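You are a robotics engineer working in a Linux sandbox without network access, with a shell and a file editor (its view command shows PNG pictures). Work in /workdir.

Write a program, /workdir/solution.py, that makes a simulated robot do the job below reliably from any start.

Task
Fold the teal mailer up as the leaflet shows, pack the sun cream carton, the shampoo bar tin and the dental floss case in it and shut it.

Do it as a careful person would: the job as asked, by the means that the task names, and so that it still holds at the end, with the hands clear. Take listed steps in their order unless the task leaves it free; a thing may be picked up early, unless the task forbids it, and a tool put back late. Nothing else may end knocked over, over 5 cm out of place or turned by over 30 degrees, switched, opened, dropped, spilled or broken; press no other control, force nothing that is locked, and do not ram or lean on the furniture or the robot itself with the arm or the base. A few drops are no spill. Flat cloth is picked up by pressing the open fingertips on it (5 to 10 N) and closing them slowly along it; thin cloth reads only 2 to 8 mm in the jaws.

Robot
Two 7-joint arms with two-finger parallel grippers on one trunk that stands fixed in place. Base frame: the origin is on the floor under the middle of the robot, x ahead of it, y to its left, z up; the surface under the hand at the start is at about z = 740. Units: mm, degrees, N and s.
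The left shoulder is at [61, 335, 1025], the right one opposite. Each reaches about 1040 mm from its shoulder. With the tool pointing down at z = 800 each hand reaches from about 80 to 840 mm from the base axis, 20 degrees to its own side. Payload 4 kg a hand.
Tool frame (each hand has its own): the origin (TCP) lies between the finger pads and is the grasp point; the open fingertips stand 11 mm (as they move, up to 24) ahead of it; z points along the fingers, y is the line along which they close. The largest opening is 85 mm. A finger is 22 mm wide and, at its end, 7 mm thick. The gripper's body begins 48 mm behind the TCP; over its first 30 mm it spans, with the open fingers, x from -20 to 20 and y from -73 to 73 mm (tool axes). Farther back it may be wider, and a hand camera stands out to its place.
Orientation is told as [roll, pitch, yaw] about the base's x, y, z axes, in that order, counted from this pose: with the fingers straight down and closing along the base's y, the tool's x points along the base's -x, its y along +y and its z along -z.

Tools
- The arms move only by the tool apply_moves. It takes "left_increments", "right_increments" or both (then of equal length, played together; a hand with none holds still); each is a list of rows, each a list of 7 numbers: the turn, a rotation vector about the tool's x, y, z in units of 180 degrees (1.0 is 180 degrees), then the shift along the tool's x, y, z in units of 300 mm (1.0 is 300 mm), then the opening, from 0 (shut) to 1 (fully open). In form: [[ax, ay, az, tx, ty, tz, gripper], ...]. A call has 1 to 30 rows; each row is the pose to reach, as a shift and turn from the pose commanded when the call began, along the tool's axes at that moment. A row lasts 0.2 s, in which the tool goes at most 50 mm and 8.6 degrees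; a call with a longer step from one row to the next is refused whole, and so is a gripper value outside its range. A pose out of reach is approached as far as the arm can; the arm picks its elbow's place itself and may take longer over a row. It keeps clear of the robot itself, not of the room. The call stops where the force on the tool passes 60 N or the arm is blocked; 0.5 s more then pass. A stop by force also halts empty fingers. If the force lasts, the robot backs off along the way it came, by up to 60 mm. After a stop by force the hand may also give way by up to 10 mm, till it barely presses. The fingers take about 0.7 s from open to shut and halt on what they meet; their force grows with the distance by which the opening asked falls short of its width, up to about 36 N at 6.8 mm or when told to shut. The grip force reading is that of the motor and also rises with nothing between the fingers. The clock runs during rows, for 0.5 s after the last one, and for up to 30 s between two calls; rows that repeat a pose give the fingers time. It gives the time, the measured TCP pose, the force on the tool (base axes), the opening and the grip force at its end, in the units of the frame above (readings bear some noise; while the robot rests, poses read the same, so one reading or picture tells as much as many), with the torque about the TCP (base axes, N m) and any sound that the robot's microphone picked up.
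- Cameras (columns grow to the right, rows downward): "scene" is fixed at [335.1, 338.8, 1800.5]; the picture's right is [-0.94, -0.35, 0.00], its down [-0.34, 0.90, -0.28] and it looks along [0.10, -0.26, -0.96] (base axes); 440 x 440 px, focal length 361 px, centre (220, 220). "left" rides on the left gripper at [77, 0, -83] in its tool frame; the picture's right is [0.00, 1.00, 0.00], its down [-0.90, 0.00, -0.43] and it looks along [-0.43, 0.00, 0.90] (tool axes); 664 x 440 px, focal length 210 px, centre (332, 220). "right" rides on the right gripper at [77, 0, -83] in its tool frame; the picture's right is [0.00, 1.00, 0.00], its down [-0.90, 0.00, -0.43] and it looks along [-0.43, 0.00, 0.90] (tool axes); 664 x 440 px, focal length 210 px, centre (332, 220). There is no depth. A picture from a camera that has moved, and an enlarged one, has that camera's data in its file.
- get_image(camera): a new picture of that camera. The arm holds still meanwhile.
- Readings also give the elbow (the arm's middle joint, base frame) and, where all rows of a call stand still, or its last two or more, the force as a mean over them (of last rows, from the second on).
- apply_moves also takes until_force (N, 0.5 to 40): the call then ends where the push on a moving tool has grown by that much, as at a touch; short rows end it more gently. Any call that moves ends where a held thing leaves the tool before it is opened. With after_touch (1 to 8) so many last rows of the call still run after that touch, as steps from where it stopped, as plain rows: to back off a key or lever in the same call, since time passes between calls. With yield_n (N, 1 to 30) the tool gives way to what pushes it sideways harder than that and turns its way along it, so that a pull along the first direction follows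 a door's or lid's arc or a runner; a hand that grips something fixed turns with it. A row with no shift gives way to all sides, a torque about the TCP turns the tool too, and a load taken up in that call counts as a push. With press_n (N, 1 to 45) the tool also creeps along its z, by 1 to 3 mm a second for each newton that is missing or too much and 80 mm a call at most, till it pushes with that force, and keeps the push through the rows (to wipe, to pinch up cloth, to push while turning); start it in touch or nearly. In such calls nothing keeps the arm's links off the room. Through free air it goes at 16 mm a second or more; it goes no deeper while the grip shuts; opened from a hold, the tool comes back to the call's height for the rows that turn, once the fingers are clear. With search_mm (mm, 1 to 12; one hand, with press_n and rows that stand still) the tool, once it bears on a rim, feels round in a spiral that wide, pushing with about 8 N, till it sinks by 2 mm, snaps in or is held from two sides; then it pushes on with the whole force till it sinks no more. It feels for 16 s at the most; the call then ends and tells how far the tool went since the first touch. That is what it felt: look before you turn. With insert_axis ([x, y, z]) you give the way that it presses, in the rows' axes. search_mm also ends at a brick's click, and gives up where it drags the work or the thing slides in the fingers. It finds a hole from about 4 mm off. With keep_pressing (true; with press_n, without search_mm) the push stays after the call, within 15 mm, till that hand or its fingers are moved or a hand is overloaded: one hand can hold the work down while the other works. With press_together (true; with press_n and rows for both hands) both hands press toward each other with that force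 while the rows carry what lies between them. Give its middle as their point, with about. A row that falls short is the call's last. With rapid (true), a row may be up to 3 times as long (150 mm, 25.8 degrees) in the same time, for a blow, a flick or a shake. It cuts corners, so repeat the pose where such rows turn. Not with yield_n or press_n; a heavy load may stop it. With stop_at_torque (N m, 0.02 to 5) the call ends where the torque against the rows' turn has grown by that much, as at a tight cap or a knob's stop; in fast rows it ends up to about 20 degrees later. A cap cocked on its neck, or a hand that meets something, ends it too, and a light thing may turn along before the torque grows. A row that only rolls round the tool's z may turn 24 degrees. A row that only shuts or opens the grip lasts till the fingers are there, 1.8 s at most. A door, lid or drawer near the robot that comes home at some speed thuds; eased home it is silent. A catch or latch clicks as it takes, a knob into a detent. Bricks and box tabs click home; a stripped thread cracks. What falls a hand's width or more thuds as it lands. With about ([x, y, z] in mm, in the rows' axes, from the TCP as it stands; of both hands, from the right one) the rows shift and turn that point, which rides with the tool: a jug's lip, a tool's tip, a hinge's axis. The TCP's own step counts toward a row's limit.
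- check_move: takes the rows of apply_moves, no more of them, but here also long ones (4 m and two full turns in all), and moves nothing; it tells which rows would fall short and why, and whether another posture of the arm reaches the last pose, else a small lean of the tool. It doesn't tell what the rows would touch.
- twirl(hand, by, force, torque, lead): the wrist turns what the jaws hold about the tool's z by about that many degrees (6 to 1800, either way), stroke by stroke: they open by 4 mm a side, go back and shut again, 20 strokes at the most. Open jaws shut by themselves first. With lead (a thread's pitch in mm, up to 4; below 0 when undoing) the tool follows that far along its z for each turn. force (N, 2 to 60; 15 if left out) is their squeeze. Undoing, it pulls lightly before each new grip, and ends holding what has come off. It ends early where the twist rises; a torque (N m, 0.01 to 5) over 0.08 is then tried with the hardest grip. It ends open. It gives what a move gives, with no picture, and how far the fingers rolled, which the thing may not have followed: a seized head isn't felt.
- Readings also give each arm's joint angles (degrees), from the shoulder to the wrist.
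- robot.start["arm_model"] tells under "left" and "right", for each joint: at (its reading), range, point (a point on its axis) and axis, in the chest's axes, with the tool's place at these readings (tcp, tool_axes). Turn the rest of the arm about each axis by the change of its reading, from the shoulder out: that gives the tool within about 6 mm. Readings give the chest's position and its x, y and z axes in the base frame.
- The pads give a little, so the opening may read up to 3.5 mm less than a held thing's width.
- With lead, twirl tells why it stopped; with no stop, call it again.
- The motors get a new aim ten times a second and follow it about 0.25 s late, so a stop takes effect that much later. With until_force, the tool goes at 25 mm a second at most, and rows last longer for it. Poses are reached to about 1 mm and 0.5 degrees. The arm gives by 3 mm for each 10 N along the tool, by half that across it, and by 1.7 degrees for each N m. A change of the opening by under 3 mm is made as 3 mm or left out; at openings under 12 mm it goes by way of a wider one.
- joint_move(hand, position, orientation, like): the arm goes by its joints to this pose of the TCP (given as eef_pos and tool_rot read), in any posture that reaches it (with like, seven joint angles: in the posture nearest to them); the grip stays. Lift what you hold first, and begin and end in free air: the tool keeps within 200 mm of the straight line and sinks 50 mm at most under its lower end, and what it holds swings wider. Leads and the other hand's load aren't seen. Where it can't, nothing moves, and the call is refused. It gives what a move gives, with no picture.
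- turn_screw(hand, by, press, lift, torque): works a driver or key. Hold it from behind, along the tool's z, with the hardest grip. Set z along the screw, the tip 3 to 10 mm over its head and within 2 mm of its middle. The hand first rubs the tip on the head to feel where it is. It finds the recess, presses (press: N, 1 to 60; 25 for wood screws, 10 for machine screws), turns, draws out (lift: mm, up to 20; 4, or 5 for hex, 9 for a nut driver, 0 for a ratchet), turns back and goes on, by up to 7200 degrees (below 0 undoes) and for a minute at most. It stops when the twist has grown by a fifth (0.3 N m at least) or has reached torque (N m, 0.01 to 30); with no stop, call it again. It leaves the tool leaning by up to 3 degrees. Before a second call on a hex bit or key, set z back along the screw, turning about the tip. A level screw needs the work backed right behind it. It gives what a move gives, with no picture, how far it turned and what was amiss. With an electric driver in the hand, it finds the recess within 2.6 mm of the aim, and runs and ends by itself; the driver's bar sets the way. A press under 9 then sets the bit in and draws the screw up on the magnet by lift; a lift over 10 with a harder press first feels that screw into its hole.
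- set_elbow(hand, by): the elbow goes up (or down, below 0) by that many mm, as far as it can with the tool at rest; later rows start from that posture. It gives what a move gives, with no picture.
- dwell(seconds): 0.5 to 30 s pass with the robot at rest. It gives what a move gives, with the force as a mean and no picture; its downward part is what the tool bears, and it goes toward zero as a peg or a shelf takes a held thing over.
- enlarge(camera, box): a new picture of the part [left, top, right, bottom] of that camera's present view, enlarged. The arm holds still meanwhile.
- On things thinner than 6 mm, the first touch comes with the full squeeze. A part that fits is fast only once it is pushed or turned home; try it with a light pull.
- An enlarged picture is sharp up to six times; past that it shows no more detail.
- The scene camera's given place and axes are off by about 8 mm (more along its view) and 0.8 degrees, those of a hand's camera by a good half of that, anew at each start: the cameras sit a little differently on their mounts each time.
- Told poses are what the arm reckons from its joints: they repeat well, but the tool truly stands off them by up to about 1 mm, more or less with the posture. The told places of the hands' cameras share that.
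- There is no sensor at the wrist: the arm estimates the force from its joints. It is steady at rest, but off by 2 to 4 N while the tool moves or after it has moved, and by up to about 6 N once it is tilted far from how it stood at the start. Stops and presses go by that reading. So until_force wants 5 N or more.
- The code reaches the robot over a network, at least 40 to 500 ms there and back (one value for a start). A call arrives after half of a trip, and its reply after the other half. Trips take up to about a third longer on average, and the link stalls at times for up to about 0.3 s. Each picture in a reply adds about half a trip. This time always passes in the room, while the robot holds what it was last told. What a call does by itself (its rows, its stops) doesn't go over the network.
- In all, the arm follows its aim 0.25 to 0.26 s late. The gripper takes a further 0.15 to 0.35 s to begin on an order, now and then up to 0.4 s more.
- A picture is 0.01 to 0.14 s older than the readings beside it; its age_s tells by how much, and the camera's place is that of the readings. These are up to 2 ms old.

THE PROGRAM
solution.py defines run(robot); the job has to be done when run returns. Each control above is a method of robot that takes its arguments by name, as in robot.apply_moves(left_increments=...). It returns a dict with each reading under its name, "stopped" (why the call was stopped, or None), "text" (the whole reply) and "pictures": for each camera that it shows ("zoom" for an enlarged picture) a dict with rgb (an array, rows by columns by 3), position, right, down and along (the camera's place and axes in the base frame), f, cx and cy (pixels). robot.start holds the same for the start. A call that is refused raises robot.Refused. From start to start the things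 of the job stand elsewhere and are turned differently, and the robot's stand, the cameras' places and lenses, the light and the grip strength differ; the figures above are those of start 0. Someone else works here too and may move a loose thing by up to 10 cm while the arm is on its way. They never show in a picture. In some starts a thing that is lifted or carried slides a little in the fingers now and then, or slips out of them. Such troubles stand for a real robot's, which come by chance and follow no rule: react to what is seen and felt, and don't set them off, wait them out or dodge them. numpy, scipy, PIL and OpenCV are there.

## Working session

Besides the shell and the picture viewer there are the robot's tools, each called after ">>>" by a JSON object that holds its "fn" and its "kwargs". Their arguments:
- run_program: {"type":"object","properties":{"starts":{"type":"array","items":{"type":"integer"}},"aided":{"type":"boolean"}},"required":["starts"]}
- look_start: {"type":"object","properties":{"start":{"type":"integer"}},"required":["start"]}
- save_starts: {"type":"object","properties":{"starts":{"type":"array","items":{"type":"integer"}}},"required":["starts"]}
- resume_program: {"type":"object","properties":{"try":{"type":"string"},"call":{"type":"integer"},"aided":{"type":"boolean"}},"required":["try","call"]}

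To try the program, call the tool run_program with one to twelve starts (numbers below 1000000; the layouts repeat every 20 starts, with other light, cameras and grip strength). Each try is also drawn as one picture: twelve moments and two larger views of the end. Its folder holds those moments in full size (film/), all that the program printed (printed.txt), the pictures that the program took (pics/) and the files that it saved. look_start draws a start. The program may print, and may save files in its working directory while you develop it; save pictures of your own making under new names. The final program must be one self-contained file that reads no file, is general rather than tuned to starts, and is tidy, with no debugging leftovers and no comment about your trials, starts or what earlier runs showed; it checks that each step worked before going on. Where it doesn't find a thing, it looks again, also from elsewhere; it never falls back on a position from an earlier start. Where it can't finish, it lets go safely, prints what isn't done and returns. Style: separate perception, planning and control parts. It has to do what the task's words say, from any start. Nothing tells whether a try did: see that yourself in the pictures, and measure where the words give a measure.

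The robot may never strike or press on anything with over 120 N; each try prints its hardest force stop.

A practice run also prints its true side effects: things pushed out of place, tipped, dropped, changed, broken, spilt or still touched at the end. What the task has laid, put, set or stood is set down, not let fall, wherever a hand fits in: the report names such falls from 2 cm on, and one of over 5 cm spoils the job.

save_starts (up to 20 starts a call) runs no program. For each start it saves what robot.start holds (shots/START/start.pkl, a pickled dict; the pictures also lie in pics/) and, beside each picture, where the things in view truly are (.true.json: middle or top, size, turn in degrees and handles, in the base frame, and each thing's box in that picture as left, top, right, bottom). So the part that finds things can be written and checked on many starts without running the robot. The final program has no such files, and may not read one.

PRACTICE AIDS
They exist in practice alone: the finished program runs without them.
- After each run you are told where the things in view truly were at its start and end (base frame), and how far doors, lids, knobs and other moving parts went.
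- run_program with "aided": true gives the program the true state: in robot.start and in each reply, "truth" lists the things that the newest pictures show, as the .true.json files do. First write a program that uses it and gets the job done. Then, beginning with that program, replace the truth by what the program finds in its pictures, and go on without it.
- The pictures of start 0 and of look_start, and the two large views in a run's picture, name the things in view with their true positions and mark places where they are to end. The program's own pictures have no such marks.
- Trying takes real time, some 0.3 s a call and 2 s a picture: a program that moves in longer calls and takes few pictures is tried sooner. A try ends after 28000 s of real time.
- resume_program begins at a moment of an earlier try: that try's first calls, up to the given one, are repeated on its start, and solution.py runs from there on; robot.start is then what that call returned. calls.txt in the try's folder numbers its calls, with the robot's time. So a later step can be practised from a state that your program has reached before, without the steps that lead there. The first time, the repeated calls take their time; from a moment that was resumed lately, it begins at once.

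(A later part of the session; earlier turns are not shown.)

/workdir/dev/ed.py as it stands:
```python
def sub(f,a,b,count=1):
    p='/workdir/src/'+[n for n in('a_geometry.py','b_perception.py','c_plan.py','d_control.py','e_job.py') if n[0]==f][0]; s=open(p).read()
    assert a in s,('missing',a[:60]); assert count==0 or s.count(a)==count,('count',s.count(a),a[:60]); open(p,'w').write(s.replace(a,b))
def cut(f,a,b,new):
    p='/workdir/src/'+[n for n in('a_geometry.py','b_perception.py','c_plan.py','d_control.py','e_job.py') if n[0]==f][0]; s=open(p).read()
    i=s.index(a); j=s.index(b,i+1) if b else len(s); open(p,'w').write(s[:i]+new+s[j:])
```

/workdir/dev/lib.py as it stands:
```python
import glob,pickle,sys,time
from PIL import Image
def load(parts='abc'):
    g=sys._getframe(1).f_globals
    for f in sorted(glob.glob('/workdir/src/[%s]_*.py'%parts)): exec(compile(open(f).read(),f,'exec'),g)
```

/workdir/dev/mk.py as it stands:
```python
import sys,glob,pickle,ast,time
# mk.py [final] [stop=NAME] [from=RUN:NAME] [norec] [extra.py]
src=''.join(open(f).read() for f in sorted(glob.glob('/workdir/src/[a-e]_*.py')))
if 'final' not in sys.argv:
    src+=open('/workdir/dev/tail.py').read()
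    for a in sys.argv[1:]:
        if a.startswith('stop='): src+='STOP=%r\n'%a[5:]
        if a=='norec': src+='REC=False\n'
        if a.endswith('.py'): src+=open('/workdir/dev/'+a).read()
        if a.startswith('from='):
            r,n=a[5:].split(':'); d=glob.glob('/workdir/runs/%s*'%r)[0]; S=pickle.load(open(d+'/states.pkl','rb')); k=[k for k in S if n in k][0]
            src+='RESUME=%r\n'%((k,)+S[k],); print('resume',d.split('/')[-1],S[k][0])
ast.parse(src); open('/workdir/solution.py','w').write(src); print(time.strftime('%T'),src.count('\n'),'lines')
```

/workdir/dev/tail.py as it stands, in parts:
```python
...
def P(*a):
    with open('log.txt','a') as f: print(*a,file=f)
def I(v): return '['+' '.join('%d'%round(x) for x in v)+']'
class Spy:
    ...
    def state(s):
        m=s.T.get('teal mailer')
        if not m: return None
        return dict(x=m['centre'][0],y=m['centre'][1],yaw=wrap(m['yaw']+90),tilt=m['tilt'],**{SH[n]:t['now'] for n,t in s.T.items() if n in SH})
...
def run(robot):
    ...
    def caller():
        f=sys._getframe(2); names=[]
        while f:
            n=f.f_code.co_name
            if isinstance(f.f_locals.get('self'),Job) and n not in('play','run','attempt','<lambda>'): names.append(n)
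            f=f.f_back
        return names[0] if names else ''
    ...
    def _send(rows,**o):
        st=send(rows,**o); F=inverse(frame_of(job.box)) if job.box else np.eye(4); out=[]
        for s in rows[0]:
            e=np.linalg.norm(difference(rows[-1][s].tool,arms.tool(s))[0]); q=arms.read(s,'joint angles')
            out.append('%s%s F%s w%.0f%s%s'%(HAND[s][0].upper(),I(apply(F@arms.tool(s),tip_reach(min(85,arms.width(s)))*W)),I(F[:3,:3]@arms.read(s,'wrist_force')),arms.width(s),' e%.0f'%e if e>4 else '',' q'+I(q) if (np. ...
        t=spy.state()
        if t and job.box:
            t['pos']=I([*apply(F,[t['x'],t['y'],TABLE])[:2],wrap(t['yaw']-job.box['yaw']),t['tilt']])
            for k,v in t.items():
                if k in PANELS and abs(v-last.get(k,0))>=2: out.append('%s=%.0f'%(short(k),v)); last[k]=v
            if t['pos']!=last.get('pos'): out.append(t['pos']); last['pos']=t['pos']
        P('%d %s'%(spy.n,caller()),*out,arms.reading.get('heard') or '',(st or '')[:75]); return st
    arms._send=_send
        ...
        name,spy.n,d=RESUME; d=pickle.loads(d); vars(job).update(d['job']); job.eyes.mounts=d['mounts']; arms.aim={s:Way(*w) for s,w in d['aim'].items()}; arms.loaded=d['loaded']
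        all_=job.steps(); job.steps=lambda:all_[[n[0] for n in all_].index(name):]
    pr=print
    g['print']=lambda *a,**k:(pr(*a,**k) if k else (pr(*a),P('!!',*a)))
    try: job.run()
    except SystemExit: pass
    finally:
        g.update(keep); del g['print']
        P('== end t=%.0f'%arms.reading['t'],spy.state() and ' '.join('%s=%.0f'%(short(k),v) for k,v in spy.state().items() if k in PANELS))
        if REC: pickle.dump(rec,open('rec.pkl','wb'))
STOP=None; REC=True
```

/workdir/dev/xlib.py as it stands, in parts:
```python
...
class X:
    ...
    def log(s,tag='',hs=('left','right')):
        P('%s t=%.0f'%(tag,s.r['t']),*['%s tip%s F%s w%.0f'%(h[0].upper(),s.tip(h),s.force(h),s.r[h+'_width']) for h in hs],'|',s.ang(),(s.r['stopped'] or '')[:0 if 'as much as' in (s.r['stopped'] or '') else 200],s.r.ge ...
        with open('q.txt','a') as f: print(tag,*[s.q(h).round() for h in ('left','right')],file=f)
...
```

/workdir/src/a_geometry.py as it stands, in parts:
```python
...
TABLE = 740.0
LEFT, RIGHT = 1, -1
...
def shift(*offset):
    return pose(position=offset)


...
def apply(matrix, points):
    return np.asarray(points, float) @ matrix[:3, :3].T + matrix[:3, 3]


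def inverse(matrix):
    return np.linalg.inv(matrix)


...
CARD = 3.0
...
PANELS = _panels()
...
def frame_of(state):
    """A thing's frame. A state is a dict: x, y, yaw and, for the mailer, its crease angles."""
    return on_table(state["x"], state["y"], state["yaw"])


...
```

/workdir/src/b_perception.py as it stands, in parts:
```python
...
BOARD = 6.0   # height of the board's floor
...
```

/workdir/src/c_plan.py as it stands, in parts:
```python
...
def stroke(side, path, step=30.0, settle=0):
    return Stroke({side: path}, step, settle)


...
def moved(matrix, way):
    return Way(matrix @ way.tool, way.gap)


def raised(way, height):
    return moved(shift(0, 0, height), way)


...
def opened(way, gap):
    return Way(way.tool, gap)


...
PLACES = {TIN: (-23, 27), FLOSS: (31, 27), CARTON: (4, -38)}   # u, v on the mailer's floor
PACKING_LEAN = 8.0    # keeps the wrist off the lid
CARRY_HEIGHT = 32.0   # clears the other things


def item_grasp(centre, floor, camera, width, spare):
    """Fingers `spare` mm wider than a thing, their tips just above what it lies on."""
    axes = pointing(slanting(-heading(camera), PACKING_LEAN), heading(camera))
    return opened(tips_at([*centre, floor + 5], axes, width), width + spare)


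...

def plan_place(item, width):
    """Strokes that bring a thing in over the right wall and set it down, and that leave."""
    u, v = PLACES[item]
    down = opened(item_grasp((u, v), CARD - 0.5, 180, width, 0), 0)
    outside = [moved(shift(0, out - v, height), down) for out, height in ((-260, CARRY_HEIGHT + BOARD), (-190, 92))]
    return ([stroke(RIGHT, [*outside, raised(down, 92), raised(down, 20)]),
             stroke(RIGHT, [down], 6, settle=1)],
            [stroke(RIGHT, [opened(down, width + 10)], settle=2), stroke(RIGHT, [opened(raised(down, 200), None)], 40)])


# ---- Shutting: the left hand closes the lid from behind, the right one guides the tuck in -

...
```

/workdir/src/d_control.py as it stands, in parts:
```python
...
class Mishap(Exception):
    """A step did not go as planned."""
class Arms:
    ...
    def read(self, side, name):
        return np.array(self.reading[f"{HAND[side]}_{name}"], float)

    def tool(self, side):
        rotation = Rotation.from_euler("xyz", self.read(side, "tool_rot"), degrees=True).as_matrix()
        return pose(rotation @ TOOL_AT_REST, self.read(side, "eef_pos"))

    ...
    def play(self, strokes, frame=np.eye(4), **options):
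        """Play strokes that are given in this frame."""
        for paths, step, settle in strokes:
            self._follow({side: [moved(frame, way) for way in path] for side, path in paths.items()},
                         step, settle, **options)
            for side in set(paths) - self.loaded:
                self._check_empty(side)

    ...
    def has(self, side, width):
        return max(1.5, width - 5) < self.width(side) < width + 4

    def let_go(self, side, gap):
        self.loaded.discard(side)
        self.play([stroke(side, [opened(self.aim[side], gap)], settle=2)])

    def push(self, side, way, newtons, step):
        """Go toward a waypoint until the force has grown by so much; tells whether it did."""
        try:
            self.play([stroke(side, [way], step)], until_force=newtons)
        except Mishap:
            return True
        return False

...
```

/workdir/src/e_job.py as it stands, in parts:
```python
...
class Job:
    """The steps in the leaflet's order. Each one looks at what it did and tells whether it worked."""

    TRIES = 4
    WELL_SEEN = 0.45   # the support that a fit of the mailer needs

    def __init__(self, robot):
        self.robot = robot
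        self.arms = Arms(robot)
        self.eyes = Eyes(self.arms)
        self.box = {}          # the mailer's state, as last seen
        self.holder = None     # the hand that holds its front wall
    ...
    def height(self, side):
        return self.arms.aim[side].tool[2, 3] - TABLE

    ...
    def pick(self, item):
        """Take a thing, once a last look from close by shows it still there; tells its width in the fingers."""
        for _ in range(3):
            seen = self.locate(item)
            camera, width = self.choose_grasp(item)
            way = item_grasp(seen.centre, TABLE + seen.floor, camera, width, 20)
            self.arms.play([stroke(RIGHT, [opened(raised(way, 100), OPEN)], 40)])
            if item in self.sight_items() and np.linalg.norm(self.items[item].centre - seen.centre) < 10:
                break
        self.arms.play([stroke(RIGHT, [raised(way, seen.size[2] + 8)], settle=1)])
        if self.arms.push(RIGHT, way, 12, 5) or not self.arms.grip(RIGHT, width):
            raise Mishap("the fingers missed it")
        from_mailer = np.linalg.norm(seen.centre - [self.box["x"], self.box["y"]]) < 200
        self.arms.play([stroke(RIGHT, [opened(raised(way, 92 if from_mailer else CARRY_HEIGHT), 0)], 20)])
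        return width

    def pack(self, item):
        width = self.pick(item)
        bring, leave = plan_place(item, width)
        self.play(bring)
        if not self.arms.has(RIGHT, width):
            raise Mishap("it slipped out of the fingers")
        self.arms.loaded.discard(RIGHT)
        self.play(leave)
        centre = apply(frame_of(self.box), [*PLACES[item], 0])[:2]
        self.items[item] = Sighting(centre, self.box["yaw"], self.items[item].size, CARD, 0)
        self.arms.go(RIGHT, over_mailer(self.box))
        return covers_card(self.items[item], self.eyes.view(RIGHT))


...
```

View /tmp/m.png

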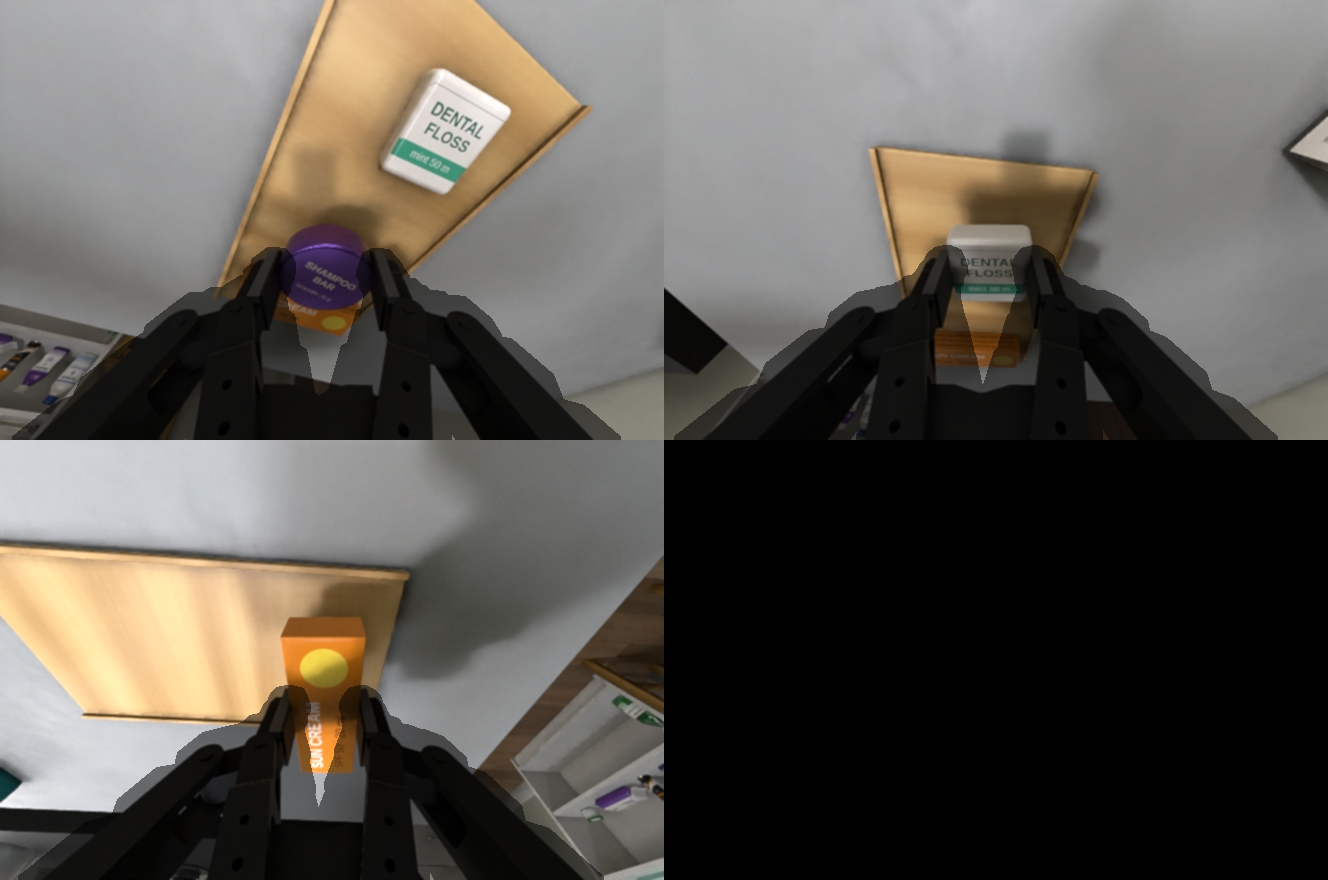

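```bash
cd /workdir/dev; cat > /tmp/e.py <<'E'
from ed import *
cut('c','def plan_place(','# ---- Shutting','''def plan_place(item, width):
    """Waypoints of a held thing: outside the mailer, above its place, and set down there."""
    u, v = PLACES[item]
    down = opened(item_grasp((u, v), CARD - 0.5, 180, width, 0), 0)
    outside = [moved(shift(0, out - v, height), down) for out, height in ((-260, CARRY_HEIGHT + BOARD), (-190, OVER_WALL))]
    return outside, raised(down, OVER_WALL), down


''')
sub('c','''CARRY_HEIGHT = 32.0   # clears the other things
''','''CARRY_HEIGHT = 32.0   # clears the other things
OVER_WALL = 92.0
''')
cut('e','''        from_mailer = np.linalg.norm(seen.centre''','''        centre = apply(frame_of(self.box), [*PLACES[item], 0])''','''        self.arms.play([stroke(RIGHT, [opened(raised(way, OVER_WALL if self.at_mailer(item) else CARRY_HEIGHT), 0)], 20)])
        return width

    def at_mailer(self, item):
        u, v, _ = apply(inverse(frame_of(self.box)), [*self.items[item].centre, TABLE])
        return abs(u) < 160 and v > -190

    def pack(self, item):
        width = self.pick(item)
        outside, over, down = plan_place(item, width)
        self.play([stroke(RIGHT, [over] if self.at_mailer(item) else [*outside, over])])
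        self.arms.push(RIGHT, moved(frame_of(self.box), down), 10, 5)
        if not self.arms.has(RIGHT, width):
            raise Mishap("it slipped out of the fingers")
        if self.height(RIGHT) > down.tool[2, 3] + 25:
            self.play([stroke(RIGHT, [raised(over, 25), raised(outside[1], 25), raised(outside[0], 25)])])
            raise Mishap("something is in its way")
        self.arms.let_go(RIGHT, width + 10)
        self.play([stroke(RIGHT, [opened(raised(down, 200), None)], 40)])
''')
sub('e','TRIES = 4','TRIES = 6')
E
PYTHONPATH=. python3 /tmp/e.py
python3 - <<'E'
s=open('/workdir/dev/tail.py').read()
s=s.replace("        P('%d %s'%(spy.n,caller()),*out,","""        if RIGHT in arms.loaded and arms.width(RIGHT)>10:
            for n,t in spy.T.items():
                if any(k in n for k in('tin','floss','carton')):
                    o=apply(inverse(arms.tool(RIGHT)),t['centre'])
                    if np.linalg.norm(o)<60: out.append('inhand%s t%s'%(I(o),t.get('tilt')))
        P('%d %s'%(spy.n,caller()),*out,""")
s=s.replace("if k in PANELS))\n","if k in PANELS),*[n[:5]+I(apply(inverse(frame_of(spy.state())),t['centre'])) for n,t in spy.T.items() if spy.state() and any(k in n for k in('tin','floss','carton'))])\n")
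open('/workdir/dev/tail.py','w').write(s)
E
python3 mk.py && timeout 500 python3 mock2.py 0 2>&1 | tail -8
cat > sm <<'E'
#!/bin/bash
# short summary of a run
for d in /workdir/runs/$1*; do echo "$(basename $d): $(grep -h '^== end' $d/log.txt | cut -c8-220)"; grep -h '^!!\|thud\|passed its limit\|blocked' $d/log.txt | cut -c1-170; done
E
chmod +x sm
```

```text
08:10:01 1635 lines
start 0
13 fold_front (12) table -17
76 lock_wall/roll_wall (9) box 8 left back ear row 8 left
212 shut/park (12) box -8 tuck row 1 left
The mailer is folded, packed and shut.
213 calls 387 s
```

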